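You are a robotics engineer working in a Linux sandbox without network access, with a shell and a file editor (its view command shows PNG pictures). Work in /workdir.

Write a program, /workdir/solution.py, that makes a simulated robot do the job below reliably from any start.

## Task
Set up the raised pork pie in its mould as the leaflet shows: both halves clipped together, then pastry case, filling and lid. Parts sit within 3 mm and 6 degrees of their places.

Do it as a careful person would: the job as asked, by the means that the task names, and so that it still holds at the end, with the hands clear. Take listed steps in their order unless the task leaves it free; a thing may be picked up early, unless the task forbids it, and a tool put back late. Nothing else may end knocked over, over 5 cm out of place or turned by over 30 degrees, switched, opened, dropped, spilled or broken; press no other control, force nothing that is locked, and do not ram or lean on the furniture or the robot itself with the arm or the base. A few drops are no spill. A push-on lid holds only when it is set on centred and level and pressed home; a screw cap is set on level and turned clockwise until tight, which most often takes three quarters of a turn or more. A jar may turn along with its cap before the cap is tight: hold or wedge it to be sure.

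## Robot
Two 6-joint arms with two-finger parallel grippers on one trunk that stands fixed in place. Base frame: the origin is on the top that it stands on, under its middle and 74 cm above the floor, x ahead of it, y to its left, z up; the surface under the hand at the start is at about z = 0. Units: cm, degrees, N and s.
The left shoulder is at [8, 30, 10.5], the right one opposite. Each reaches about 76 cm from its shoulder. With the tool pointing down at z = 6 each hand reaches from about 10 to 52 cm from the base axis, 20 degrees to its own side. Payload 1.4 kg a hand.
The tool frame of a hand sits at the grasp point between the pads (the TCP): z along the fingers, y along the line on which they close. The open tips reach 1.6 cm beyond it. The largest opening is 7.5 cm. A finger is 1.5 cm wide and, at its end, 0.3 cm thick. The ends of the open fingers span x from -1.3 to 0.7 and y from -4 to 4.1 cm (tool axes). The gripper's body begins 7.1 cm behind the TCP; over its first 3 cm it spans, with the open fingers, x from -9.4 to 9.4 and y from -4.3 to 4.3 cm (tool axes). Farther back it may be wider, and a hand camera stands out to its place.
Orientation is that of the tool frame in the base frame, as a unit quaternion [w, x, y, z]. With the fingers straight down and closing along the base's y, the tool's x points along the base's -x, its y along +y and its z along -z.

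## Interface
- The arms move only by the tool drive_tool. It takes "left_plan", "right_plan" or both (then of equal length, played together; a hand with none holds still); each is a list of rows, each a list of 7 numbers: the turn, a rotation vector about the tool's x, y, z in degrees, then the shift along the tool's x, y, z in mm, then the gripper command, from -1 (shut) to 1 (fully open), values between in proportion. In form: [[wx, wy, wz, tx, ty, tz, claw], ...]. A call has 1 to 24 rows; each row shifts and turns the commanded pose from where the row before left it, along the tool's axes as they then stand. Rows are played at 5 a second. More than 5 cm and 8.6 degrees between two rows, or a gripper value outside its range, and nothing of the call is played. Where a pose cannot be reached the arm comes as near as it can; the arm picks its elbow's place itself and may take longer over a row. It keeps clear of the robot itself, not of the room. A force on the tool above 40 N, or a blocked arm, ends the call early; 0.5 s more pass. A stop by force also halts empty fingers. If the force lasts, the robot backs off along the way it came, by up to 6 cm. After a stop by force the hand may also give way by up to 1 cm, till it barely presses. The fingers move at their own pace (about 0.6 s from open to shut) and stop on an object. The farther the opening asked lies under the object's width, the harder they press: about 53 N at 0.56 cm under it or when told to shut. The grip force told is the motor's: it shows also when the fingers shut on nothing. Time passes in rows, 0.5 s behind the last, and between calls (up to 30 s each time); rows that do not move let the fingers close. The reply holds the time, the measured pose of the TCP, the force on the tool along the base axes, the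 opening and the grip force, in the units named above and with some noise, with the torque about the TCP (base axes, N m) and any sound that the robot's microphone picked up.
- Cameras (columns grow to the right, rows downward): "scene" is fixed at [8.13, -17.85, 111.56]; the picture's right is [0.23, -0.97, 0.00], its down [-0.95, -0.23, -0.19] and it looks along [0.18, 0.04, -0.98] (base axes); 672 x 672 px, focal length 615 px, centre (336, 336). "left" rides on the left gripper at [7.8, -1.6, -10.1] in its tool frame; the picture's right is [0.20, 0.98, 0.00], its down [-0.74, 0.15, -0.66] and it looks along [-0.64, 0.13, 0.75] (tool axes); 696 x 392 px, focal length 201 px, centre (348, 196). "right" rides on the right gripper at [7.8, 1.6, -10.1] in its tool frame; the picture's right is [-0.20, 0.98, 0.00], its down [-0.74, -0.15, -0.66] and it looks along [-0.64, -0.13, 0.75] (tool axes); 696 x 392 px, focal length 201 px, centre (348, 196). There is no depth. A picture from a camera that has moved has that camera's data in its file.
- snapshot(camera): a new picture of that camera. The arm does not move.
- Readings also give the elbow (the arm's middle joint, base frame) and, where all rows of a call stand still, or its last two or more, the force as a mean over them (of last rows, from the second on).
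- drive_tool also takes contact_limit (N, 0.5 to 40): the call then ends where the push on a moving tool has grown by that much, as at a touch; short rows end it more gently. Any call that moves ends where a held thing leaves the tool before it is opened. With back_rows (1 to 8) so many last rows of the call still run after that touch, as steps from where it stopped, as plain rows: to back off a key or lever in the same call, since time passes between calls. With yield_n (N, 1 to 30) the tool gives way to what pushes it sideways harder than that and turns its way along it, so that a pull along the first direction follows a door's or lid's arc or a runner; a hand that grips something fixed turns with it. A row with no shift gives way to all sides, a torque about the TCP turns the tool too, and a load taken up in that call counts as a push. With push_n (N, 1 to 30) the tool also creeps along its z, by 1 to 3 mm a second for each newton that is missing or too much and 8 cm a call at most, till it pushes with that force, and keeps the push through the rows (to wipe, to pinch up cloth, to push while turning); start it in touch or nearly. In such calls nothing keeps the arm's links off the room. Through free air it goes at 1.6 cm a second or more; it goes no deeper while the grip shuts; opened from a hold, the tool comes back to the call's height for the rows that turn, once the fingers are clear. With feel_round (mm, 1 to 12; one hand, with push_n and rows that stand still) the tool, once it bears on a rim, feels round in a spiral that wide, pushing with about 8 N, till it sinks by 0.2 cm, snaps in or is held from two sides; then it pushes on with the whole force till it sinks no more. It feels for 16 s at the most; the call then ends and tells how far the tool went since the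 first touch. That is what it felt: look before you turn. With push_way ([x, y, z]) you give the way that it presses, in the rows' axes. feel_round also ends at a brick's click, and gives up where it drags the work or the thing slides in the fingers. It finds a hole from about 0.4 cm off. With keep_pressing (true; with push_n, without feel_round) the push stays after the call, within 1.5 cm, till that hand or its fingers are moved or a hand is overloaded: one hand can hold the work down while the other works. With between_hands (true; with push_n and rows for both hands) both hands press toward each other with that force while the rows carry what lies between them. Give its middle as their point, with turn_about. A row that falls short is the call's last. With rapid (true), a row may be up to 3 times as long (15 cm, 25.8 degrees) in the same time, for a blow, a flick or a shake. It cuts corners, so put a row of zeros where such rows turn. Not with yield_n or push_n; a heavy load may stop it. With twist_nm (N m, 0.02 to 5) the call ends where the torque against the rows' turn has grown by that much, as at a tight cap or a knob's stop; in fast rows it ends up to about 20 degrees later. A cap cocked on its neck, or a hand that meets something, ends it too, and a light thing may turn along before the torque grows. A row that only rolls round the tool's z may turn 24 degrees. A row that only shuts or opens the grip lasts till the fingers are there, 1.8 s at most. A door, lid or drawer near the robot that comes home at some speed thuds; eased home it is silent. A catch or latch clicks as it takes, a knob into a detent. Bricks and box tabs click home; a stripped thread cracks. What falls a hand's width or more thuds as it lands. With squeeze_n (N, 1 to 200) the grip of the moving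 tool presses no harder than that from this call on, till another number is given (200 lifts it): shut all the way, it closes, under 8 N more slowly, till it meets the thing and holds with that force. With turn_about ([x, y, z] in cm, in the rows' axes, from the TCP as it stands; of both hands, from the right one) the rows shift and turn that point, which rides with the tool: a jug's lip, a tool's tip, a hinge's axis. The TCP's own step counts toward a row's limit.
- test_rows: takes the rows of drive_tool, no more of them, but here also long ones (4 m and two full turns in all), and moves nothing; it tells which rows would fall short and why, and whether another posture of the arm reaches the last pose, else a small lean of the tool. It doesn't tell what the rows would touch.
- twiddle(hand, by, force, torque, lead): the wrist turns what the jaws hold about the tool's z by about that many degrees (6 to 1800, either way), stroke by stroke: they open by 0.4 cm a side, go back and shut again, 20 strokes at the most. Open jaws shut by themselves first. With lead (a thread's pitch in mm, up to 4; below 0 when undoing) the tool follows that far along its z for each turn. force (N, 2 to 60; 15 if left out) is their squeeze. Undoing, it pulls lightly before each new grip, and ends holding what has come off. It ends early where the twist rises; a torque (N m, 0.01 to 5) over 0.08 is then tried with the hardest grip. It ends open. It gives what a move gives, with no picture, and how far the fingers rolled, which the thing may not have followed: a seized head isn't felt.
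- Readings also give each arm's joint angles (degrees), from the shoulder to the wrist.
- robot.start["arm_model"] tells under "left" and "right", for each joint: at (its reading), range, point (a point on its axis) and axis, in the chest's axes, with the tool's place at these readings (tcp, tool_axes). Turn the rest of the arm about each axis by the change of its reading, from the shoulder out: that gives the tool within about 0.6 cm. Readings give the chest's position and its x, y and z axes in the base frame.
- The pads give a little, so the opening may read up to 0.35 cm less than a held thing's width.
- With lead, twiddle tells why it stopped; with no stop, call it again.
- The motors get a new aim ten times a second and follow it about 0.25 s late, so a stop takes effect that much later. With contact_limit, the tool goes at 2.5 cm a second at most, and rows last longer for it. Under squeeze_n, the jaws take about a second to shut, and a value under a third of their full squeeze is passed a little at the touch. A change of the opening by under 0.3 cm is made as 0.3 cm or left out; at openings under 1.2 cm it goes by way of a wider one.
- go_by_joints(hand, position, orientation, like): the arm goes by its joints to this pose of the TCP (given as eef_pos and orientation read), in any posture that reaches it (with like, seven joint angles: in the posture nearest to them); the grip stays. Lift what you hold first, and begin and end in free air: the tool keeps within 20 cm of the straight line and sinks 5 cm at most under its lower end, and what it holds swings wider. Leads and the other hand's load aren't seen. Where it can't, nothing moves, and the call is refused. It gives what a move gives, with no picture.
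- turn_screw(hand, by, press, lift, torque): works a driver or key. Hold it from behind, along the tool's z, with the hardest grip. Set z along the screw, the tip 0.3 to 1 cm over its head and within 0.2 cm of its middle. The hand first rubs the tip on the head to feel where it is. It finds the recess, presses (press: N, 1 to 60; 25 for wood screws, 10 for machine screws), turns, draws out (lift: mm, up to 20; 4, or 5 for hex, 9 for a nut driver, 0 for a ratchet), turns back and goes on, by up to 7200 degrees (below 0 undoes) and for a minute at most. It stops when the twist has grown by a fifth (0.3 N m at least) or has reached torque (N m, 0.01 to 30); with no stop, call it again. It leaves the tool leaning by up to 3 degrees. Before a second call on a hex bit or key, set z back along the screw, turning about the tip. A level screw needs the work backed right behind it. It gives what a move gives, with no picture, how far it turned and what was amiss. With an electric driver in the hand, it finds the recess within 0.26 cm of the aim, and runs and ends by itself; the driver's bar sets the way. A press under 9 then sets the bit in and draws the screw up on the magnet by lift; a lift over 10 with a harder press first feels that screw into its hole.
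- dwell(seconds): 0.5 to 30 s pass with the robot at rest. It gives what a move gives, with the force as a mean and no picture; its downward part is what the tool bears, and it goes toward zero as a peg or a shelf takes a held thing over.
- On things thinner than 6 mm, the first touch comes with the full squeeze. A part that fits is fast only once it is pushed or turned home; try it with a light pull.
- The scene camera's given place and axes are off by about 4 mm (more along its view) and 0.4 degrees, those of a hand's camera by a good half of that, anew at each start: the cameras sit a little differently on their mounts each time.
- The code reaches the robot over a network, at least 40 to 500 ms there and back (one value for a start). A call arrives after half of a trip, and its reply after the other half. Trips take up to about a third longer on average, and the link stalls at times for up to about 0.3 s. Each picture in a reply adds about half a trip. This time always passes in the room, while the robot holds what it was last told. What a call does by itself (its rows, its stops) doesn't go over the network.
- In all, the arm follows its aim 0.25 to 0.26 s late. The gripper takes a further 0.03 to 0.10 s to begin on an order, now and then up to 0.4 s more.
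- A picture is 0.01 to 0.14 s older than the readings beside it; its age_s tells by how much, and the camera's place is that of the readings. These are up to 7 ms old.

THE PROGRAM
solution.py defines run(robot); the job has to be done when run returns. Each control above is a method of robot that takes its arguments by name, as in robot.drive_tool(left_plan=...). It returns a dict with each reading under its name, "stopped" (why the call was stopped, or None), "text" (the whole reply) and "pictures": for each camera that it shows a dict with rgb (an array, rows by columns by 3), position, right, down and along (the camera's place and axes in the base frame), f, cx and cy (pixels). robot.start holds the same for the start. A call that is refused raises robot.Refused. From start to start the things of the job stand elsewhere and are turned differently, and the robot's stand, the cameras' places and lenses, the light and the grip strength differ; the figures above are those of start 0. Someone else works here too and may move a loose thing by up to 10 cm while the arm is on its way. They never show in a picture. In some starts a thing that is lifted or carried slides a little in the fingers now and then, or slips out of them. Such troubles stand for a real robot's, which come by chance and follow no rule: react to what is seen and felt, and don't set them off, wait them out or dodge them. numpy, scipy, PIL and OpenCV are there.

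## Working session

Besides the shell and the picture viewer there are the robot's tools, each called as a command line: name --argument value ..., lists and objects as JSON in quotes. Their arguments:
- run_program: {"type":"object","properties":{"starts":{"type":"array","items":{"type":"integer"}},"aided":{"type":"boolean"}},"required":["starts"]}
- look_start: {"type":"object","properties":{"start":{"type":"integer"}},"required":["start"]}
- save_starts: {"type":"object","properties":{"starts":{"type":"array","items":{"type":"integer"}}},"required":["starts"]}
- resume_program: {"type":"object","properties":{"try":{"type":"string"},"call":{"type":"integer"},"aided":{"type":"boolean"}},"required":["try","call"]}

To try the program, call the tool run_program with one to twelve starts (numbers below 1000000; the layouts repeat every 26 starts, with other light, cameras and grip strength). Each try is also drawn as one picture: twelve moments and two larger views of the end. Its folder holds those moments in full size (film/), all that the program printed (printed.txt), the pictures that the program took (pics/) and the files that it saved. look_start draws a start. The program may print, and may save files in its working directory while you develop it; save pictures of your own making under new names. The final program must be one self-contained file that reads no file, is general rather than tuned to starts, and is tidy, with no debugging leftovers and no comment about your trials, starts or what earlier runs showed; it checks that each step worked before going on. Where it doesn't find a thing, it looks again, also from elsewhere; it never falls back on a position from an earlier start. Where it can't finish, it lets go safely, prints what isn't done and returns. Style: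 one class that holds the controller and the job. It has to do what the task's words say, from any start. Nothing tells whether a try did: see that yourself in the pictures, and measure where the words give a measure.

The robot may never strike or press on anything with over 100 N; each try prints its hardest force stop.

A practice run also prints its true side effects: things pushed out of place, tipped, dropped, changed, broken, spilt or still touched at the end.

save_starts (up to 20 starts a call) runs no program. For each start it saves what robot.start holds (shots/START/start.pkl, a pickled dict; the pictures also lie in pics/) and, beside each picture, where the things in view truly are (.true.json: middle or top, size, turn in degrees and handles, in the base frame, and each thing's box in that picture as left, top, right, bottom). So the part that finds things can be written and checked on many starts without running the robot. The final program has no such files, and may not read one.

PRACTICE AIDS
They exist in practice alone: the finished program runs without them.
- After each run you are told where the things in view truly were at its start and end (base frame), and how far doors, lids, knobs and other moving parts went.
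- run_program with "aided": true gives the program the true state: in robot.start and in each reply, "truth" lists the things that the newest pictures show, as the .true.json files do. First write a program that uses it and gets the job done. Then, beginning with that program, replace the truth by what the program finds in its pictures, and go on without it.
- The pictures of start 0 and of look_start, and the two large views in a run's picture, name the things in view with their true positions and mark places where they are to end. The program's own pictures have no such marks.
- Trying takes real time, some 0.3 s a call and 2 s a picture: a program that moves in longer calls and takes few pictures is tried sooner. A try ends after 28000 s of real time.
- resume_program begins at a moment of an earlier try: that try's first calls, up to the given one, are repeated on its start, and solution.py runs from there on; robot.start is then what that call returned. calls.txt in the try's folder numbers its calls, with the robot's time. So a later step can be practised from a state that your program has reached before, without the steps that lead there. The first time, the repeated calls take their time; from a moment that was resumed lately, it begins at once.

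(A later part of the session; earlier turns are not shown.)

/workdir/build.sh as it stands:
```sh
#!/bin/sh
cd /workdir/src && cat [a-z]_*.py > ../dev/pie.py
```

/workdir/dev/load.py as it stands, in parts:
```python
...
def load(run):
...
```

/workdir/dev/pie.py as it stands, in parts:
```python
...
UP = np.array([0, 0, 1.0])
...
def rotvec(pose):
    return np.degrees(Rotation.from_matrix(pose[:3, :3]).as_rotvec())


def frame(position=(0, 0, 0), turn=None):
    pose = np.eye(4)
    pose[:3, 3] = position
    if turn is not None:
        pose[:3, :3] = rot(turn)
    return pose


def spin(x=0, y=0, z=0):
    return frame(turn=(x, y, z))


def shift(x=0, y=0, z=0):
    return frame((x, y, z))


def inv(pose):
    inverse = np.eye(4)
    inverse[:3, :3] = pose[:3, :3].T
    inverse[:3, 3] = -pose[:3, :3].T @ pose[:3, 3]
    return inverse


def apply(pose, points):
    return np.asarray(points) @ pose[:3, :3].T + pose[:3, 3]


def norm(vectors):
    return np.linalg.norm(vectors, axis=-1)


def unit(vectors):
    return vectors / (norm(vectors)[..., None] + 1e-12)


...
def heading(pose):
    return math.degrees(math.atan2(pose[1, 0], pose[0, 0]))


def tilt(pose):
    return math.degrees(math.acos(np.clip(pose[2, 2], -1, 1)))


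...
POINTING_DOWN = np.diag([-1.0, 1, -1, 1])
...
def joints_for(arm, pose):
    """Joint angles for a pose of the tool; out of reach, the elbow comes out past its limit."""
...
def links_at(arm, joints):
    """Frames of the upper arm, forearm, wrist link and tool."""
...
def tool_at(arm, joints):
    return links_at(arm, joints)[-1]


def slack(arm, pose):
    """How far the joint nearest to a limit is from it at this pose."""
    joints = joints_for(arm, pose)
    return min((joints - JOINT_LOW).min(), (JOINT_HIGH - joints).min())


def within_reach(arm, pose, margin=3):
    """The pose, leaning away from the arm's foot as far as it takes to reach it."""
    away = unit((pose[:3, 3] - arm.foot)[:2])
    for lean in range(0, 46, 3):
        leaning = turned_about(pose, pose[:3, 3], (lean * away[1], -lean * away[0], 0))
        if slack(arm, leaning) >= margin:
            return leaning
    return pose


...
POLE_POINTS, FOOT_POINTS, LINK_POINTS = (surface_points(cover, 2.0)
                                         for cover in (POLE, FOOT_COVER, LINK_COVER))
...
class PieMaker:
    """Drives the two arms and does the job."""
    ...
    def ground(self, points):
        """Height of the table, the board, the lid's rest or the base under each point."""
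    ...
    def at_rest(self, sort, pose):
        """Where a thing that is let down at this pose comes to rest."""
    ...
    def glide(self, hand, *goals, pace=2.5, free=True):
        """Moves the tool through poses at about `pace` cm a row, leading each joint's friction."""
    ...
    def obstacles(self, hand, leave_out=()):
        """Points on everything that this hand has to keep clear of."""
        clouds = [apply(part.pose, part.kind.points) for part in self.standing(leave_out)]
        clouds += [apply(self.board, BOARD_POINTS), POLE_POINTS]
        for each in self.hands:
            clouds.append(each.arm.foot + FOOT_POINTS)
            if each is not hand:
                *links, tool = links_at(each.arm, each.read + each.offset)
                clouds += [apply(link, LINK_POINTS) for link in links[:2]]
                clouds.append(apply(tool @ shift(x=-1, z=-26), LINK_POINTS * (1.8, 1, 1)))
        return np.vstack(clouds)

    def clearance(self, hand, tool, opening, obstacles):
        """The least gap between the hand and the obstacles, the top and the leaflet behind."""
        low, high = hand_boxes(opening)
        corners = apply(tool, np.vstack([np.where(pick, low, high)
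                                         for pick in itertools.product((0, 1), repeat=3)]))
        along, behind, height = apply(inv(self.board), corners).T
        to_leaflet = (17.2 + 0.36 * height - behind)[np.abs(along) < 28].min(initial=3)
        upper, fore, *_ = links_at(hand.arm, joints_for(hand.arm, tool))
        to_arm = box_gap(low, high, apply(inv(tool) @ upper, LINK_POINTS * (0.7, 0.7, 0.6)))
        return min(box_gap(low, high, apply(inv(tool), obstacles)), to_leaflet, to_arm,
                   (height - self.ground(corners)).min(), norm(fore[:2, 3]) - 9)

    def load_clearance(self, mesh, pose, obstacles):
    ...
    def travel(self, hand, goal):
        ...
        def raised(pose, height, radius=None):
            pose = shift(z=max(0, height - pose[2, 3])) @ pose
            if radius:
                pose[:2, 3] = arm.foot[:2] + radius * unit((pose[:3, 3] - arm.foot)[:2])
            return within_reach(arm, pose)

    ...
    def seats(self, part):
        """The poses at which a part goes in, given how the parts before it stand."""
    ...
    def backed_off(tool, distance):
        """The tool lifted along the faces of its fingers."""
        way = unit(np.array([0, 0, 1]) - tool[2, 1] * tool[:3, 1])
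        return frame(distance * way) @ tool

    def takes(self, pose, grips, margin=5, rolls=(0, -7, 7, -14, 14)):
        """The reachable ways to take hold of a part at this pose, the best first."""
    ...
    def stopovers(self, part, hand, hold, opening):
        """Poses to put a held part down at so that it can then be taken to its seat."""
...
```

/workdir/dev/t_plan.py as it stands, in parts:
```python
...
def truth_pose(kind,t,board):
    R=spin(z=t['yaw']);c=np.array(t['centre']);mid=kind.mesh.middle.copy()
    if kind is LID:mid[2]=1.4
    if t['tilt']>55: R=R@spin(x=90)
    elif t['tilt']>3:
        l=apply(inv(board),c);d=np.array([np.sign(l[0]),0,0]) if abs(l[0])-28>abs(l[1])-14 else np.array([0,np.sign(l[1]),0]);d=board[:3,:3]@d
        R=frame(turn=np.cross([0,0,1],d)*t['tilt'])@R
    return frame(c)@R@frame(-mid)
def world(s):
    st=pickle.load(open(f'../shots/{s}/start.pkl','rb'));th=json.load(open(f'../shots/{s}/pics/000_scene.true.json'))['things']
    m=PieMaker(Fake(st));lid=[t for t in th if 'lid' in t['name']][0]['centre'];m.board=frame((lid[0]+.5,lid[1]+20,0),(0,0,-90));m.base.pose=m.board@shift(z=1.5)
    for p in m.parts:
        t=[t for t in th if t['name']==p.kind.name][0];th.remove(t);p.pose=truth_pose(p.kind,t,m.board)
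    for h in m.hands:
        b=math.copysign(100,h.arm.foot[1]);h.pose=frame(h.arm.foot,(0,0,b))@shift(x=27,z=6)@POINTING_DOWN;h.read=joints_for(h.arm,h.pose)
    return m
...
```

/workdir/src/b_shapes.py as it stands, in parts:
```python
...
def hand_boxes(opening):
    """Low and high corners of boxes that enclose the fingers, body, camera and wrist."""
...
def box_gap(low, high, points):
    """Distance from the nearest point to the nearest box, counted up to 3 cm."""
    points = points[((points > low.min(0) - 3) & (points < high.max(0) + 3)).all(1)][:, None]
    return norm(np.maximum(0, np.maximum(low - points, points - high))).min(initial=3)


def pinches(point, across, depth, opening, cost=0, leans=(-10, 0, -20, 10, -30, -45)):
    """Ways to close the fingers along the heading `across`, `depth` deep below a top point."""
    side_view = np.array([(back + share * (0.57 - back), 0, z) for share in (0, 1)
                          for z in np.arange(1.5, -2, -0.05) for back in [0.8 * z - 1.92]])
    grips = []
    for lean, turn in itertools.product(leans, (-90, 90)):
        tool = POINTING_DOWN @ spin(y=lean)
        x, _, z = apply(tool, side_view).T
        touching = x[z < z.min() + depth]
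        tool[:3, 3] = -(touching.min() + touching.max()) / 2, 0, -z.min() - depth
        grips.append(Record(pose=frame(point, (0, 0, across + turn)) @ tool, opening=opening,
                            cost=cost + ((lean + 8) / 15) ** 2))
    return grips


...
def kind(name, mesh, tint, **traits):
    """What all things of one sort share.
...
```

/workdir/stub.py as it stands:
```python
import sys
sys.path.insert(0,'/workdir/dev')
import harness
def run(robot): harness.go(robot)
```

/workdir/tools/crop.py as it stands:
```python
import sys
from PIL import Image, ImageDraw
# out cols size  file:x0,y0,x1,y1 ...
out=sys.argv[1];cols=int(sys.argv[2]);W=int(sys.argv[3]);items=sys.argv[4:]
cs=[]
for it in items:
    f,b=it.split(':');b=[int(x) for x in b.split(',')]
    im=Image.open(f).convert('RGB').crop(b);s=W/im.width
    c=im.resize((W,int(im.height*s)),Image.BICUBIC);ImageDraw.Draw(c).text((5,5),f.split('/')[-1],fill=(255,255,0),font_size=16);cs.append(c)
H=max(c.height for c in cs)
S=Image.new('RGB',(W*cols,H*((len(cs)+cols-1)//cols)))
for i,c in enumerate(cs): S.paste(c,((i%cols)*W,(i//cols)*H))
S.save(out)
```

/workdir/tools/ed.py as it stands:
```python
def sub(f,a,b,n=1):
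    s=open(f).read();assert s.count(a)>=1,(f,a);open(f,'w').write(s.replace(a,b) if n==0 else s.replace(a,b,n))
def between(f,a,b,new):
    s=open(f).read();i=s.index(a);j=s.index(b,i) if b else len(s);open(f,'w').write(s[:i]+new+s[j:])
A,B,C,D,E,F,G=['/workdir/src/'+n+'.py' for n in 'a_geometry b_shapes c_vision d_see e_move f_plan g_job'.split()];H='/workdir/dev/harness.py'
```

View /tmp/a.png

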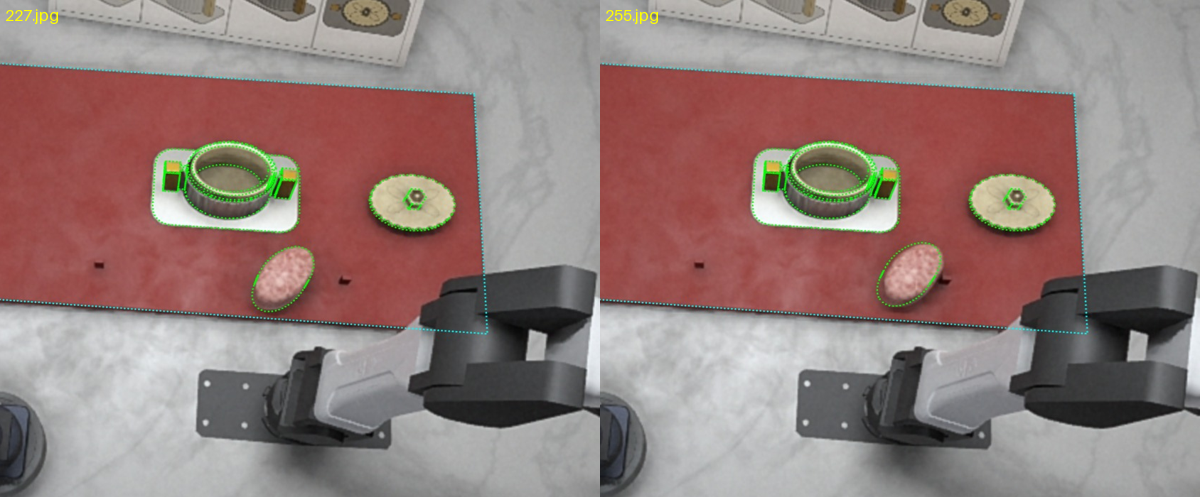

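```bash
cd /workdir/dev; cat > /tmp/t.py <<'EOF'
import sys
sys.path.insert(0,'/workdir/dev')
from t_plan import *
def why(m,h,tool,opening,obs):
    low,high=hand_boxes(opening);upper,fore,*_=links_at(h.arm,joints_for(h.arm,tool))
    return 'arm %.1f'%box_gap(low,high,apply(inv(tool)@upper,LINK_POINTS*(.7,.7,.6)))+' foot %.1f'%box_gap(low,high,apply(inv(tool),h.arm.foot+FOOT_POINTS))+' pegs %.1f'%box_gap(low,high,apply(inv(tool)@m.board,BOARD_POINTS))+' all %.1f'%m.clearance(h,tool,opening,obs)
for s,pos in((14,(19.4,-31.2,135)),(11,None),(16,None),(8,None)):
    m=world(s)
    for p in m.parts[:5]:p.pose=m.seats(p)[0];p.placed=True
    f=m.parts[5]
    if pos:f.pose=frame((*pos[:2],1.5),(0,0,pos[2]))
    print(s,f.pose[:3,3],heading(f.pose),tilt(f.pose),m.board[:2,3])
    for h in m.hands:
        obs=m.obstacles(h,[f])
        for g in pinches((0,0,4.1),90,1.5,6.6,leans=(20,10,0,-10,-20,-30,-45,-60)):
            tool=f.pose@g.pose;sl=min(slack(h.arm,tool),slack(h.arm,m.backed_off(tool,2.5)))
            if sl>-4:print('  ',h.side[0],'%.0f'%(np.sqrt(g.cost)*15),joints_for(h.arm,tool).round(),'%.0f'%sl,why(m,h,tool,6.6,obs))
EOF
python3 /tmp/t.py
```

```text
14 [ 19.4 -31.2   1.5] 135.0 0.0 [ 29. -22.]
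   r 28 [ 37. -46. 153.  69.  20. -99.] 13 arm 0.0 foot 0.0 pegs 1.2 all 0.0
   r 28 [-21.  -4. 131.  71.  -8.  23.] 10 arm 0.0 foot 3.0 pegs 1.6 all 0.0
   r 18 [  21.  -44.  150.   70.    9. -114.] 4 arm 0.0 foot 0.0 pegs 1.3 all 0.0
   r 18 [-18. -13. 134.  68.  -5.  27.] 14 arm 0.0 foot 3.0 pegs 1.9 all 0.0
   r 8 [-13. -23. 138.  64.  -0.  32.] 18 arm 0.0 foot 2.1 pegs 1.8 all 0.0
   r 2 [ -7. -32. 142.  62.   6.  37.] 20 arm 0.0 foot 0.4 pegs 1.8 all 0.0
   r 12 [  1. -40. 145.  61.  14.  44.] 22 arm 0.0 foot 0.0 pegs 1.8 all 0.0
   r 22 [ 13. -47. 149.  61.  25.  54.] 21 arm 0.0 foot 0.0 pegs 1.8 all 0.0
   r 37 [ 36. -48. 153.  67.  44.  78.] 16 arm 0.0 foot 0.0 pegs 1.9 all 0.0
   r 52 [ 58. -33. 156.  78.  58. 114.] 3 arm 0.0 foot 0.0 pegs 0.1 all 0.0
   l 52 [-85.  50.  66.  10. -34. -23.] 35 arm 3.0 foot 3.0 pegs 0.1 all 0.0
11 [ 15.7  -42.1    1.55] 149.0 8.537736462515939e-07 [ 29. -22.]
   r 28 [-44.   3. 124.  73.   4. -12.] 10 arm 0.7 foot 3.0 pegs 2.8 all 0.7
   r 18 [-45.  -6. 129.  67.   2. -14.] 15 arm 0.2 foot 3.0 pegs 2.7 all 0.2
   r 8 [-47. -16. 134.  62.  -0. -16.] 20 arm 0.0 foot 2.1 pegs 2.6 all 0.0
   r 2 [-50. -26. 139.  58.  -3. -19.] 24 arm 0.0 foot 0.4 pegs 2.9 all 0.0
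   r 12 [-54. -37. 145.  54.  -8. -22.] 25 arm 0.0 foot 0.0 pegs 2.9 all 0.0
   r 22 [-60. -48. 150.  51. -14. -26.] 20 arm 0.0 foot 0.0 pegs 2.8 all 0.0
   r 37 [-75. -63. 158.  50. -30. -34.] 12 arm 0.0 foot 0.0 pegs 2.6 all 0.0
   r 52 [-98. -72. 164.  53. -53. -49.] 6 arm 0.0 foot 0.0 pegs 2.6 all 0.0
16 [ 46.8  -65.57   1.23] 59.79937791862975 24.000000000000004 [ 34. -37.]
8 [ 24.   -61.7    0.81] -159.5994244077416 22.999999999999993 [ 34. -32.]
```

```bash
cd /workdir; cat > solution.py <<'EOF'
import sys,pickle
sys.path.insert(0,'/workdir/dev')
from dbg import *
def run(robot):
    m=PieMaker(robot);h=m.hands[0];out=[];rng=np.random.default_rng(0)
    m.glide(h,frame(h.arm.foot)@shift(x=26,z=4)@POINTING_DOWN);cur=tool_at(h.arm,h.aim)
    while len(out)<420:
        r,z,roll=rng.uniform(8,19),rng.uniform(2,10),rng.uniform(-110,110)
        T=frame(h.arm.foot*(1,1,0))@shift(x=r,z=z)@spin(z=roll)@POINTING_DOWN@spin(y=rng.uniform(-30,20))
        if slack(h.arm,T)<3:continue
        mid=frame((26+h.arm.foot[0],h.arm.foot[1],T[2,3]+2));mid[:3,:3]=T[:3,:3];ps=[cur,mid,T];rows=[]
        for a,b in zip(ps,ps[1:]):s=inv(a)@b;rows.append([*rotvec(s).tolist(),*(10*s[:3,3]).tolist(),1])
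        try:t=robot.test_rows(right_plan=rows)['text']
        except robot.Refused as e:t='REF '+str(e)
        out.append((T,t))
    pickle.dump(out,open('rows.pkl','wb'))
EOF
```

```text
(no output)
```

run_program --starts '[14]' --aided true

```text
start 14: the program ran to its end; ended at 106 s after 421 calls; force stops 0; side effects: none; picture: runs/021_start14/film.png
truly, at the start (base frame, cm): mould half middle [20.2, -0.2, 4.1], turned -169.0 degrees; mould half middle [29.7, -9.8, 4.1], turned -4.0 degrees; mould clip middle [19.5, -9.0, 4.3], turned -90.0 degrees; mould clip middle [19.5, -35.0, 4.3], turned -90.0 degrees; pastry case middle [38.5, -42.0, 4.3], turned -90.0 degrees; pork filling middle [18.9, -28.2, 3.6], turned 136.0 degrees; pastry lid middle [28.5, -42.0, 3.7], turned -90.0 degrees; mould base middle [29.0, -22.0, 1.9], turned -90.0 degrees; red prep board middle [29.0, -22.0, 1.8], turned -90.0 degrees
truly, at the end (base frame, cm): mould half middle [20.2, -0.2, 4.1], turned -169.0 degrees; mould half middle [29.7, -9.8, 4.1], turned -4.0 degrees; mould clip middle [19.5, -9.0, 4.3], turned -90.0 degrees; pastry case middle [38.5, -42.0, 4.3], turned -90.0 degrees; pork filling middle [18.9, -28.2, 3.6], turned 136.0 degrees; pastry lid middle [28.5, -42.0, 3.7], turned -90.0 degrees; mould base middle [29.0, -22.0, 1.9], turned -90.0 degrees; red prep board middle [29.0, -22.0, 1.8], turned -90.0 degrees; pork pie leaflet middle [57.9, -22.3, 13.3], turned -96.0 degrees
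```

```bash
cd /workdir; cp stub.py solution.py; cd dev; cat > /tmp/t.py <<'EOF'
import sys,re,collections
sys.path.insert(0,'/workdir/dev')
from t_plan import *
m=world(14);h=m.hands[0];out=pickle.load(open('../runs/021_start14/rows.pkl','rb'))
print(collections.Counter(re.sub(r'[-\d.]+','#',t)[:230] for T,t in out).most_common(6))
print(vars(h.arm))
for T,t in out:
    pass
EOF
python3 /tmp/t.py
```

```text
[('every row is in reach', 266), ("right hand would fall short: row # (row #: the arm would meet the robot's body; short by # cm and # degrees; no clear posture reaches the last pose from here; it does with the tool turned by [#, #, #] degrees about the base axes)", 98), ("right hand would fall short: row # (row #: the arm would meet the robot's body; short by # cm and # degrees; no clear posture reaches the last pose from here)", 55), ('right hand would fall short: row # (row #: joint # at its end (# is at the shoulder); short by # cm and # degrees; another posture of the arm reaches the last pose)', 1)]
{'foot': array([  5.99, -30.  ,  10.51]), 'out': np.float64(2.0041207548448767), 'upper': np.float64(26.397041500895515), 'fore': np.float64(25.22908242485247), 'link': np.float64(7.400398835476247), 'bend': -13.772109247650917, 'wrist': array([ -4.41,  -0.  , -16.63])}
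```

```bash
cd /workdir/dev; cat > /tmp/t.py <<'EOF'
import sys,re,collections
sys.path.insert(0,'/workdir/dev')
from t_plan import *
m=world(14);h=m.hands[0];out=pickle.load(open('../runs/021_start14/rows.pkl','rb'))
bad=np.array(['body' in t for T,t in out]);low,high=hand_boxes(7.5)
def gaps(T):
    up=links_at(h.arm,joints_for(h.arm,T))[0]
    return box_gap(low,high,apply(inv(T)@up,LINK_POINTS*(.7,.7,.6))),box_gap(low,high,apply(inv(T),h.arm.foot+FOOT_POINTS))
G=np.array([gaps(T) for T,t in out]);print('model passes',(G.min(1)>.3).sum(),'of them bad',((G.min(1)>.3)&bad).sum(),'truly ok',(~bad).sum())
from scipy.optimize import differential_evolution as de
Ts=np.array([T for T,t in out]);Us=np.array([inv(links_at(h.arm,joints_for(h.arm,T))[0])@T for T in Ts])
def d(x):
    c=Us[:,:3,:3]@np.array([x[0],1.6,x[1]])+Us[:,:3,3];w=Ts[:,:3,:3]@np.array([x[0],1.6,x[1]])+Ts[:,:3,3]-h.arm.foot
    d1=norm(np.c_[c[:,:2],np.minimum(c[:,2],0)])-x[2];d2=norm(np.c_[w[:,:2],np.maximum(w[:,2],0)])-x[3]
    b=Ts[:,:3,:3]@np.array([-8,0,-7])+Ts[:,:3,3]-h.arm.foot
    return np.minimum(np.minimum(d1,d2),norm(b[:,:2])-x[4])
r=de(lambda x:np.logaddexp(0,2*d(x)*(2*bad-1)).sum(),[(4,12),(-14,-6),(0,10),(0,12),(0,12)],seed=1,tol=1e-4);D=d(r.x);print(r.x,r.fun,((D>0)==bad).sum(),np.sort(D[bad])[-8:],np.sort(D[~bad])[:8])
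for T,dd,b in zip(Ts,D,bad):
    if b and dd>.5:print(joints_for(h.arm,T).round(),T[:3,3]-h.arm.foot*(1,1,0),round(dd,1))
EOF
python3 /tmp/t.py
```

```text
model passes 188 of them bad 0 truly ok 267
[ 4.   -9.58  6.32 10.93 12.  ] 141.14982570649016 54 [1.87 1.99 2.03 2.42 2.66 2.7  2.73 3.6 ] [-2.29 -2.09 -1.89 -1.89 -1.85 -1.46 -1.21 -0.93]
[-18. -31. 147.  63.   1.  72.] [12.45  0.    3.59] 2.7
[ 36. -31. 136.  82.   8. -49.] [9.64 0.   9.78] 1.5
[ 19. -36. 145.  71.  -2. -84.] [11.79  0.    5.44] 0.6
[  3. -16. 135.  59.  -0. -13.] [15.46  0.    4.95] 0.6
[-38. -26. 138.  78. -12.  51.] [11.19  0.    8.52] 2.7
[  -5.  -32.  150.   65.  -18. -100.] [11.89  0.    2.1 ] 0.7
[   4.  -32.  145.   70.  -12. -101.] [12.74  0.    4.39] 0.7
[-27. -23. 149.  61.  -6.  43.] [10.49  0.    2.26] 0.7
[  2.  -6. 133.  66.   1.  -4.] [12.94  0.    4.33] 0.8
[ 24. -34. 147.  67.   2. -79.] [12.25  0.    4.33] 1.2
[ 16. -34. 151.  63.  -4. -86.] [12.08  0.    2.37] 0.8
[-32. -27. 140.  76.  -7.  40.] [9.35 0.   7.14] 1.6
[ 13. -33. 144.  71.  24.  94.] [12.6   0.    5.14] 2.0
[-31. -30. 135.  80.  -7.  54.] [10.92  0.    9.54] 2.7
[ 34. -33. 144.  73.   9. -70.] [11.82  0.    6.51] 0.9
[ 15. -41. 151.  58.  25.  63.] [13.29  0.    3.57] 0.9
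[-41. -23. 146.  66. -16.  58.] [12.58  0.    4.82] 2.4
[-39. -20. 140.  73. -15.  47.] [11.6   0.    6.67] 3.6
[ 13. -39. 147.  63.  24.  69.] [13.14  0.    4.94] 1.9
[  6. -36. 135.  78. -10. -73.] [11.61  0.    9.47] 2.0
[-20. -26. 141.  69.  -4.  35.] [10.24  0.    5.67] 0.7
[ 33. -33. 137.  80.   7. -54.] [10.03  0.    9.09] 1.3
```

```bash
cd /workdir/dev; cat > /tmp/t.py <<'EOF'
import sys,re,collections
sys.path.insert(0,'/workdir/dev')
from t_plan import *
m=world(14);h=m.hands[0];out=pickle.load(open('../runs/021_start14/rows.pkl','rb'))
bad=np.array(['body' in t for T,t in out]);low,high=hand_boxes(7.5)
Ts=np.array([T for T,t in out]);Us=np.array([inv(T)@links_at(h.arm,joints_for(h.arm,T))[0] for T in Ts])
def gap(P,lo,hi):return norm(np.maximum(0,np.maximum(lo-P,P-hi))).min(-1)
zs=np.arange(0,22,1.)
U=np.einsum('nij,kj->nki',Us,np.c_[0*zs,0*zs,zs,1+0*zs])[...,:3];zf=np.arange(0,11,1.)
F=np.array([apply(inv(T),np.c_[6+0*zf,-30+0*zf,zf]) for T in Ts])
for i in (0,1,2):
    for nm,P in(('upper',U),('foot',F)):
        g=gap(P,low[i],high[i]);print(i,nm,'ok min',np.sort(g[~bad])[:4],'bad within',(g[bad]<np.sort(g[~bad])[1]).sum(),bad.sum())
from scipy.optimize import differential_evolution as de
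def d(x):
    lo=np.array([x[0],-x[2],x[3]]);hi=np.array([x[1],x[2],x[4]]);lo2=np.array([0,-x[7],x[8]]);hi2=np.array([x[9],x[7],x[8]+2])
    return np.minimum(np.minimum(gap(U,lo,hi)-x[5],gap(F,lo,hi)-x[6]),np.minimum(gap(U,lo2,hi2)-x[5],gap(F,lo2,hi2)-x[6]))
r=de(lambda x:np.logaddexp(0,3*d(x)*(2*bad-1)).sum(),[(-10,-3),(-3,3),(0,6),(-24,-9),(-9,0),(0,9),(0,9),(0,4),(-14,-6),(3,11)],seed=1,tol=1e-2,maxiter=120,popsize=8);D=d(r.x);print(r.x,r.fun,((D>0)==bad).sum(),np.sort(D[bad])[-8:],np.sort(D[~bad])[:8])
allg=np.array([min(min(gap(U[n],low[i],high[i]) for i in range(len(low))),99) for n in range(len(Ts))]);allf=np.array([min(gap(F[n],low[i],high[i]) for i in range(len(low))) for n in range(len(Ts))])
for tu in (2,3,3.5,4,4.5):print(tu,[(tf,int(((allg>tu)&(allf>tf)&bad).sum()),int(((allg>tu)&(allf>tf)&~bad).sum())) for tf in(2,3,4,5,6)])
EOF
python3 /tmp/t.py
```

```text
0 upper ok min [4.62 4.85 5.01 5.02] bad within 96 153
0 foot ok min [6.35 6.82 7.01 7.05] bad within 98 153
1 upper ok min [0.   0.   0.   0.38] bad within 0 153
1 foot ok min [1.12 1.78 2.62 3.32] bad within 35 153
2 upper ok min [6.73 7.42 7.42 7.83] bad within 60 153
2 foot ok min [8.58 9.35 9.45 9.85] bad within 56 153
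[ -7.18   0.39   4.97 -16.15  -4.84   3.27   7.74   0.94 -11.28   7.8 ] 63.22471215904745 15 [-0.04  0.44  0.63  0.67  0.67  0.69  0.8   1.15] [-2.77 -2.45 -1.99 -0.97 -0.96 -0.53 -0.52 -0.22]
2 [(2, 67, 249), (3, 67, 249), (4, 59, 248), (5, 37, 244), (6, 11, 226)]
3 [(2, 34, 237), (3, 34, 237), (4, 34, 237), (5, 32, 234), (6, 11, 221)]
3.5 [(2, 26, 227), (3, 26, 227), (4, 26, 227), (5, 25, 227), (6, 11, 217)]
4 [(2, 14, 219), (3, 14, 219), (4, 14, 219), (5, 14, 219), (6, 11, 215)]
4.5 [(2, 4, 205), (3, 4, 205), (4, 4, 205), (5, 4, 205), (6, 4, 204)]
```

```bash
cd /workdir; cat > /tmp/e.py <<'EOF'
from ed import *
sub(B,"def pinches(",'''def meets_itself(arm, tool):
    """Whether the gripper's body or its camera comes too near the arm's foot or upper arm."""
    upper = links_at(arm, joints_for(arm, tool))[0]
    low, high = hand_boxes(0)
    for link, length, margins in ((upper, 21, (4.9, 2.2)), (frame(arm.foot), -10.5, (7.9, 3.5))):
        axis = apply(inv(tool) @ link, np.linspace((0, 0, 0), length * UP, 12))
        gaps = norm(np.maximum(0, np.maximum(low[:2] - axis[:, None], axis[:, None] - high[:2])))
        if (gaps < margins).any():
            return True
    return False


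def pinches(''')
sub(E,"""        upper, fore, *_ = links_at(hand.arm, joints_for(hand.arm, tool))
        to_arm = box_gap(low, high, apply(inv(tool) @ upper, LINK_POINTS * (0.7, 0.7, 0.6)))
        return min(box_gap(low, high, apply(inv(tool), obstacles)), to_leaflet, to_arm,
                   (height - self.ground(corners)).min(), norm(fore[:2, 3]) - 9)
""","""        elbow = links_at(hand.arm, joints_for(hand.arm, tool))[1][:3, 3]
        return min(box_gap(low, high, apply(inv(tool), obstacles)), to_leaflet,
                   (height - self.ground(corners)).min(), norm(elbow[:2]) - 9,
                   -1 if meets_itself(hand.arm, tool) else 3)
""")
sub(E,"""            clouds.append(each.arm.foot + FOOT_POINTS)
            if each is not hand:
""","""            if each is not hand:
                clouds.append(each.arm.foot + FOOT_POINTS)
""")
sub(E,"""            if radius:
                pose[:2, 3] = arm.foot[:2] + radius * unit((pose[:3, 3] - arm.foot)[:2])
            return""","""            away = unit((pose[:3, 3] - arm.foot)[:2])
            if radius:
                pose[:2, 3] = arm.foot[:2] + radius * away
            for _ in range(8):
                if meets_itself(arm, pose):
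                    pose[:2, 3] += away
            return""")
s=open('/workdir/dev/t_plan.py').read()
s=s.replace("th.remove(t);p.pose=truth_pose(p.kind,t,m.board)","th.remove(t);p.pose=truth_pose(p.kind,t,m.board)\n        if 3<t['tilt']<55:\n            c=[m.at_rest(p.kind,frame((dx,dy,0))@p.pose) for dx in(-.3,0,.3) for dy in(-.3,0,.3)];p.pose=min(c,key=lambda q:abs(tilt(q)-t['tilt']))")
open('/workdir/dev/t_plan.py','w').write(s)
EOF
PYTHONPATH=tools python3 /tmp/e.py && ./build.sh; cd dev; cat > /tmp/t.py <<'EOF'
import sys,re,collections
sys.path.insert(0,'/workdir/dev')
from t_plan import *
m=world(14);h=m.hands[0];out=pickle.load(open('../runs/021_start14/rows.pkl','rb'))
bad=np.array(['body' in t for T,t in out]);mine=np.array([meets_itself(h.arm,T) for T,t in out]);print('pass',(~mine).sum(),'bad',(~mine&bad).sum())
for s in range(26):
    th=json.load(open(f'../shots/{s}/pics/000_scene.true.json'))['things'];m=world(s)
    o=[f"{t['name'].split()[1]} {apply(inv(m.board),t['centre']).round(1)} y{t['yaw']+90:.0f} t{t['tilt']}" for t in th if t['tilt']>3 and ('fill' in t['name'] or 'case' in t['name'] or t['tilt']>40)]
    if o:print(s,m.board[:2,3],*o,'| model t%.0f'%tilt(m.parts[5].pose))
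EOF
python3 /tmp/t.py; export OMP_NUM_THREADS=1; (python3 t_plan.py `seq 0 12` > /tmp/o1 2>&1 & python3 t_plan.py `seq 13 25` > /tmp/o2 2>&1; wait); cat /tmp/o1 /tmp/o2 | sed 's/half/h/g;s/clip/c/g;s/filling/f/g'
```

```text
pass 236 bad 7
0 [ 34. -27.] filling [ 21.5 -17.2   2.3] y182 t90 | model t90
2 [ 29. -27.] filling [ 15.1 -17.4   2.3] y179 t90 | model t90
3 [ 34. -22.] filling [30.3 -8.4  2.7] y263 t25 | model t27
7 [29. -2.] filling [29.3 -8.2  3.2] y-15 t24 | model t25
8 [ 34. -32.] filling [ 30.5 -10.    2.7] y-68 t23 | model t28
15 [34.  3.] filling [29.6  9.6  3.1] y140 t24 | model t24
16 [ 34. -37.] filling [29.4 12.8  3.1] y152 t24 | model t24
17 [34. -7.] filling [29.9 -8.5  3. ] y-11 t19 | model t19
18 [34. -7.] filling [30.2 -9.9  2.9] y44 t20 | model t20
19 [34.  3.] filling [30.5 -2.   2.9] y175 t16 | model t16
20 [ 29. -27.] filling [32.7 12.7  2.3] y-66 t90 | model t90
21 [34. -7.] half [-31.9   6.7   1.7] y258 t90 | model t0
22 [ 34. -22.] filling [32.2 -6.   2.3] y89 t90 | model t90
23 [34. -7.] filling [ 13.5 -18.7   2.3] y191 t90 | model t90
24 [ 34. -32.] half [-28.7  -9.    2.5] y-35 t90 | model t0
25 [ 29. -32.] filling [ 13.5 -18.2   2.3] y190 t90 | model t90
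0 3s h:r2 h:r2 c:r3 c:r3 case:r4 f FAIL lid:r2
1 0s h:l4 h:l2 c:r2 c:r1* c:l3 case:r2 f:r2 lid:r2
2 0s h:r2 h:r2 c:r4 c:r3 case:r3 f FAIL lid:r2
3 0s h:r2 h:r4 c:r3 c:r3 case:r3 f:r4 lid:r2
4 0s h:r2 h:r3 c:r4 c:r3 case:r5 f:r3 lid:r2
5 0s h:r2 h:r3 c:r4 c:r2 case:r3 f:r3 lid:r2
6 0s h:l2 h:l4 c:l3 c:r1* c:r5 case:r3 f:r3 lid:r2
7 0s h:l2 h:r4 c:r2 c:r1* c:r3 case:r2 f:r3 lid:r2
8 0s h:r2 h:r2 c:r4 c:r3 case:r3 f FAIL lid:r2
9 0s h:l2 h:l4 c:l3 c:r1* c:l4 case:r3 f:l2 lid:r2
10 0s h:r2 h:r2 c:r4 c:r3 case:r4 f:r3 lid:r2
11 0s h:r2 h:r2 c:r3 c:r3 case:r3 f:r3 lid:r2
12 0s h:r2 h:r4 c:r3 c:r3 case:r3 f:r3 lid:r2
13 0s h:r4 h:r2 c:r4 c:r3 case:r4 f:r3 lid:r2
14 0s h:r2 h:r2 c:r3 c:r3 case:r3 f:r5 lid:r2
15 0s h:l2 h:l2 c:l3 c:r1* c:l4 case:r5 f:r3 lid:r2
16 0s h:r2 h:r2 c:r3 c:r3 case:r4 f FAIL lid:r2
17 0s h:l3 h:l10 c:r3 c:r1* c:l3 case:r4 f:r3 lid:r2
18 0s h:l2 h:l9 c:r3 c:r1* c:r4 case:r4 f:r3 lid:r2
19 0s h:l2 h:l2 c:l3 c:r1* c:l4 case:r3 f:r3 lid:r2
20 2s h:r4 h:r2 c:r4 c:r3 case:r4 f FAIL lid:r2
21 1s h FAIL h:l2 c:r3 c:r1* c:r4 case:r4 f:r2 lid:r2
22 3s h:r2 h:r2 c:r3 c:r3 case:r4 f FAIL lid:r2
23 1s h:l3 h:l4 c:r3 c:r1* c:r4 case:r3 f FAIL lid:r2
24 2s h FAIL h:r2 c:r4 c:r3 case:r4 f:r3 lid:r2
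25 1s h:r2 h:r2 c:r4 c:r3 case:r5 f FAIL lid:r2
```

```bash
cd /workdir; python3 - <<'EOF'
import json,subprocess
items=[]
for s,alt in((0,26),(2,28),(20,),(22,),(23,),(25,),(21,),(24,),(8,34),(16,)) and [(x,0) for x in (2,20,22,23,25,21,24,8,16,3)]:
    th=json.load(open(f'shots/{s}/pics/000_scene.true.json'))['things']
    t=max((t for t in th if s not in(8,16,3) or 'fill' in t['name']),key=lambda t:t['tilt']);b=t['box'];cx,cy=(b[0]+b[2])//2,(b[1]+b[3])//2
    print(s,t['name'],t['centre'],t['yaw'],t['tilt'],t['foot_top_z'])
    items.append(f'shots/{s}/pics/000_scene.png:{cx-55},{cy-55},{cx+55},{cy+55}')
subprocess.run(['python3','tools/crop.py','/tmp/a.png','5','270']+items)
EOF
```

```text
2 pork filling [11.6, -42.1, 2.3] 89.0 90 [-0.4, 5.0]
20 pork filling [41.7, -59.7, 2.3] -156.0 90 [-0.4, 5.0]
22 pork filling [28.0, -54.2, 2.3] -1.0 90 [-0.4, 5.0]
23 pork filling [15.3, -20.5, 2.3] 101.0 90 [-0.4, 5.0]
25 pork filling [10.8, -45.5, 2.3] 100.0 90 [-0.4, 5.0]
21 mould half [40.7, 24.9, 1.7] 168.0 90 [0.0, 3.3]
24 mould half [25.0, -3.3, 2.5] -125.0 90 [0.0, 5.1]
8 pork filling [24.0, -62.5, 2.7] -158.0 23 [-0.5, 5.9]
16 pork filling [46.8, -66.4, 3.1] 62.0 24 [-0.5, 6.7]
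3 pork filling [25.6, -52.3, 2.7] 173.0 25 [-0.3, 5.7]
```

View /tmp/a.png

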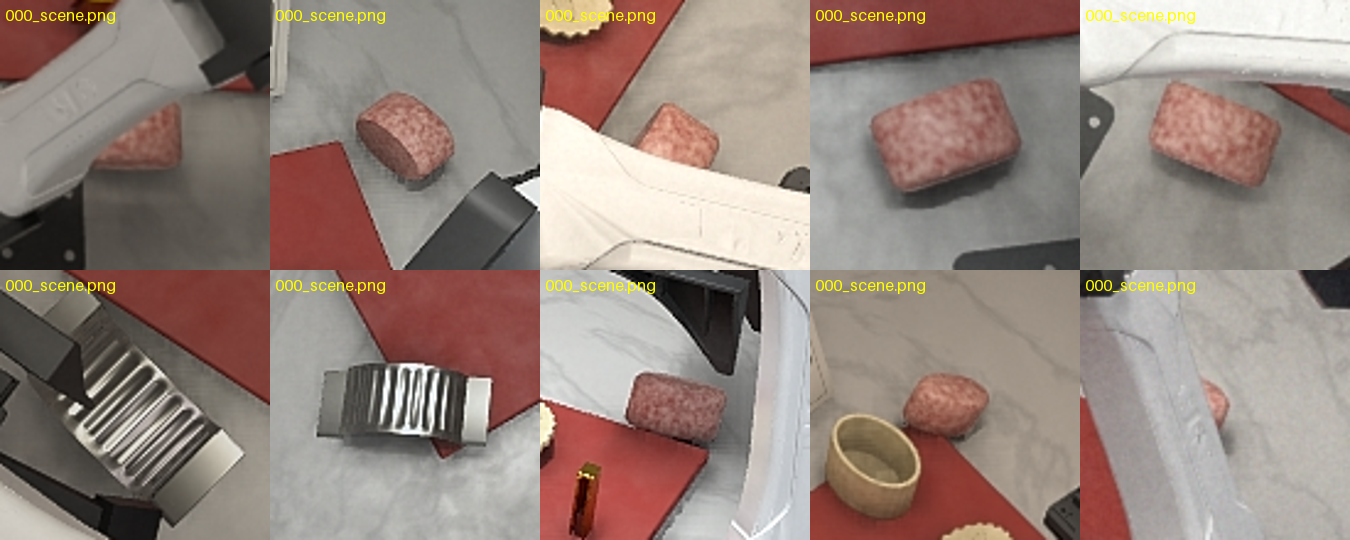

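```bash
cd /workdir/dev; cat > /tmp/t.py <<'EOF'
import sys
sys.path.insert(0,'/workdir/dev')
from t_plan import *
for s in (0,2,20,22,23,25,21,24):
    m=world(s);f=max(m.parts,key=lambda p:tilt(p.pose))
    if f.kind is FILLING:
        for p in m.parts[:5]:p.pose=m.seats(p)[0];p.placed=True
    else:
        c=apply(f.pose,f.kind.mesh.middle)
        if f.pose[2,1]<0:f.pose=f.pose@frame(f.kind.mesh.middle,(180,0,0))@frame(-f.kind.mesh.middle)
        f.pose=m.at_rest(f.kind,f.pose)
    obs={h.side:m.obstacles(h,[f]) for h in m.hands};T=m.takes(f.pose,f.kind.lying_grips)
    print(s,f.kind.name,apply(f.pose,f.kind.mesh.middle),len(T),[(t.hand.side[0],round(t.cost),round(m.clearance(t.hand,f.pose@t.on_part,t.grip.opening,obs[t.hand.side]),1),len(list(itertools.islice(m.stopovers(f,t.hand,inv(t.grip.pose),t.grip.opening),5)))) for t in T[:6]])
EOF
python3 /tmp/t.py | sed 's/np.float64//g'
```

```text
0 pork filling [ 16.8 -48.5   2.3] 6 [('r', 1, (0.8), 0), ('r', 1, (0.8), 0), ('r', 1, (0.7), 0), ('r', 3, (0.7), 0), ('r', 3, (0.7), 0), ('r', 8, (0.1), 0)]
2 pork filling [ 11.6 -42.1   2.3] 6 [('r', 1, -1, 0), ('r', 1, -1, 0), ('r', 2, -1, 0), ('r', 3, -1, 0), ('r', 4, -1, 0), ('r', 8, -1, 0)]
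20 pork filling [ 41.7 -59.7   2.3] 8 [('r', 2, (1.8), 0), ('r', 2, (1.7), 0), ('r', 3, (1.7), 0), ('r', 4, (-0.1), 0), ('r', 4, (1.3), 0), ('r', 7, (1.5), 0)]
22 pork filling [ 28.  -54.2   2.3] 6 [('r', 1, (1.1), 0), ('r', 1, (1.1), 0), ('r', 1, (1.1), 0), ('r', 3, (1.2), 0), ('r', 3, (1.1), 0), ('r', 7, (1.1), 0)]
23 pork filling [ 15.3 -20.5   2.3] 11 [('r', 1, -1, 0), ('r', 1, -1, 0), ('r', 2, -1, 0), ('l', 2, (0.0), 0), ('l', 3, (0.0), 0), ('r', 3, (1.4), 0)]
25 pork filling [ 10.8 -45.5   2.3] 6 [('r', 1, -1, 0), ('r', 1, (1.1), 0), ('r', 2, -1, 0), ('r', 3, (1.1), 0), ('r', 4, -1, 0), ('r', 9, -1, 0)]
21 mould half [40.71 24.89  2.2 ] 6 [('l', 1, (1.3), 0), ('l', 1, (1.2), 0), ('l', 1, (1.2), 0), ('l', 3, (1.2), 0), ('l', 3, (1.2), 0), ('l', 7, (0.5), 0)]
24 mould half [24.99 -3.32  2.45] 14 [('l', 1, (1.2), 0), ('r', 1, (1.4), 0), ('l', 1, (1.1), 0), ('r', 1, (1.4), 0), ('l', 1, (1.2), 0), ('l', 2, (1.2), 0)]
```

```bash
cd /workdir; wc -l src/*.py; cat build.sh; cat stub.py; ls dev tools runs
```

```text
  204 src/a_geometry.py
  267 src/b_shapes.py
  250 src/c_vision.py
  346 src/d_see.py
  191 src/e_move.py
  145 src/f_plan.py
  261 src/g_job.py
 1664 total
#!/bin/sh
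cd /workdir/src && cat [a-z]_*.py > ../dev/pie.py
import sys
sys.path.insert(0,'/workdir/dev')
import harness
def run(robot): harness.go(robot)
dev:
__pycache__
core.py
dbg.py
exp.py
harness.py
load.py
pie.py
t1.py
t10.py
t11.py
t12.py
t2.py
t3.py
t4.py
t5.py
t6.py
t7.py
t8.py
t9.py
t_clip.py
t_hold.py
t_insp.py
t_joints.py
t_plan.py
t_rest.py
t_scale.py
t_scale2.py
t_scale3.py
t_scene.py
t_shape.py
t_slides.py

runs:
002_start1
004_start0
005_start0
006_start1
006_start4
006_start6
007_start1
008_start1
009_start27
010_start14
010_start4
011_start4
012_start4
013_start30
014_start4
015_start4
016_start4
017_start4
018_start4
018_start40
019_start4
020_start12
020_start14
020_start4
021_start14

tools:
crop.py
ed.py
layouts.py
log.sh
mont.py
sheet.py
sum.sh
zoom.py
```

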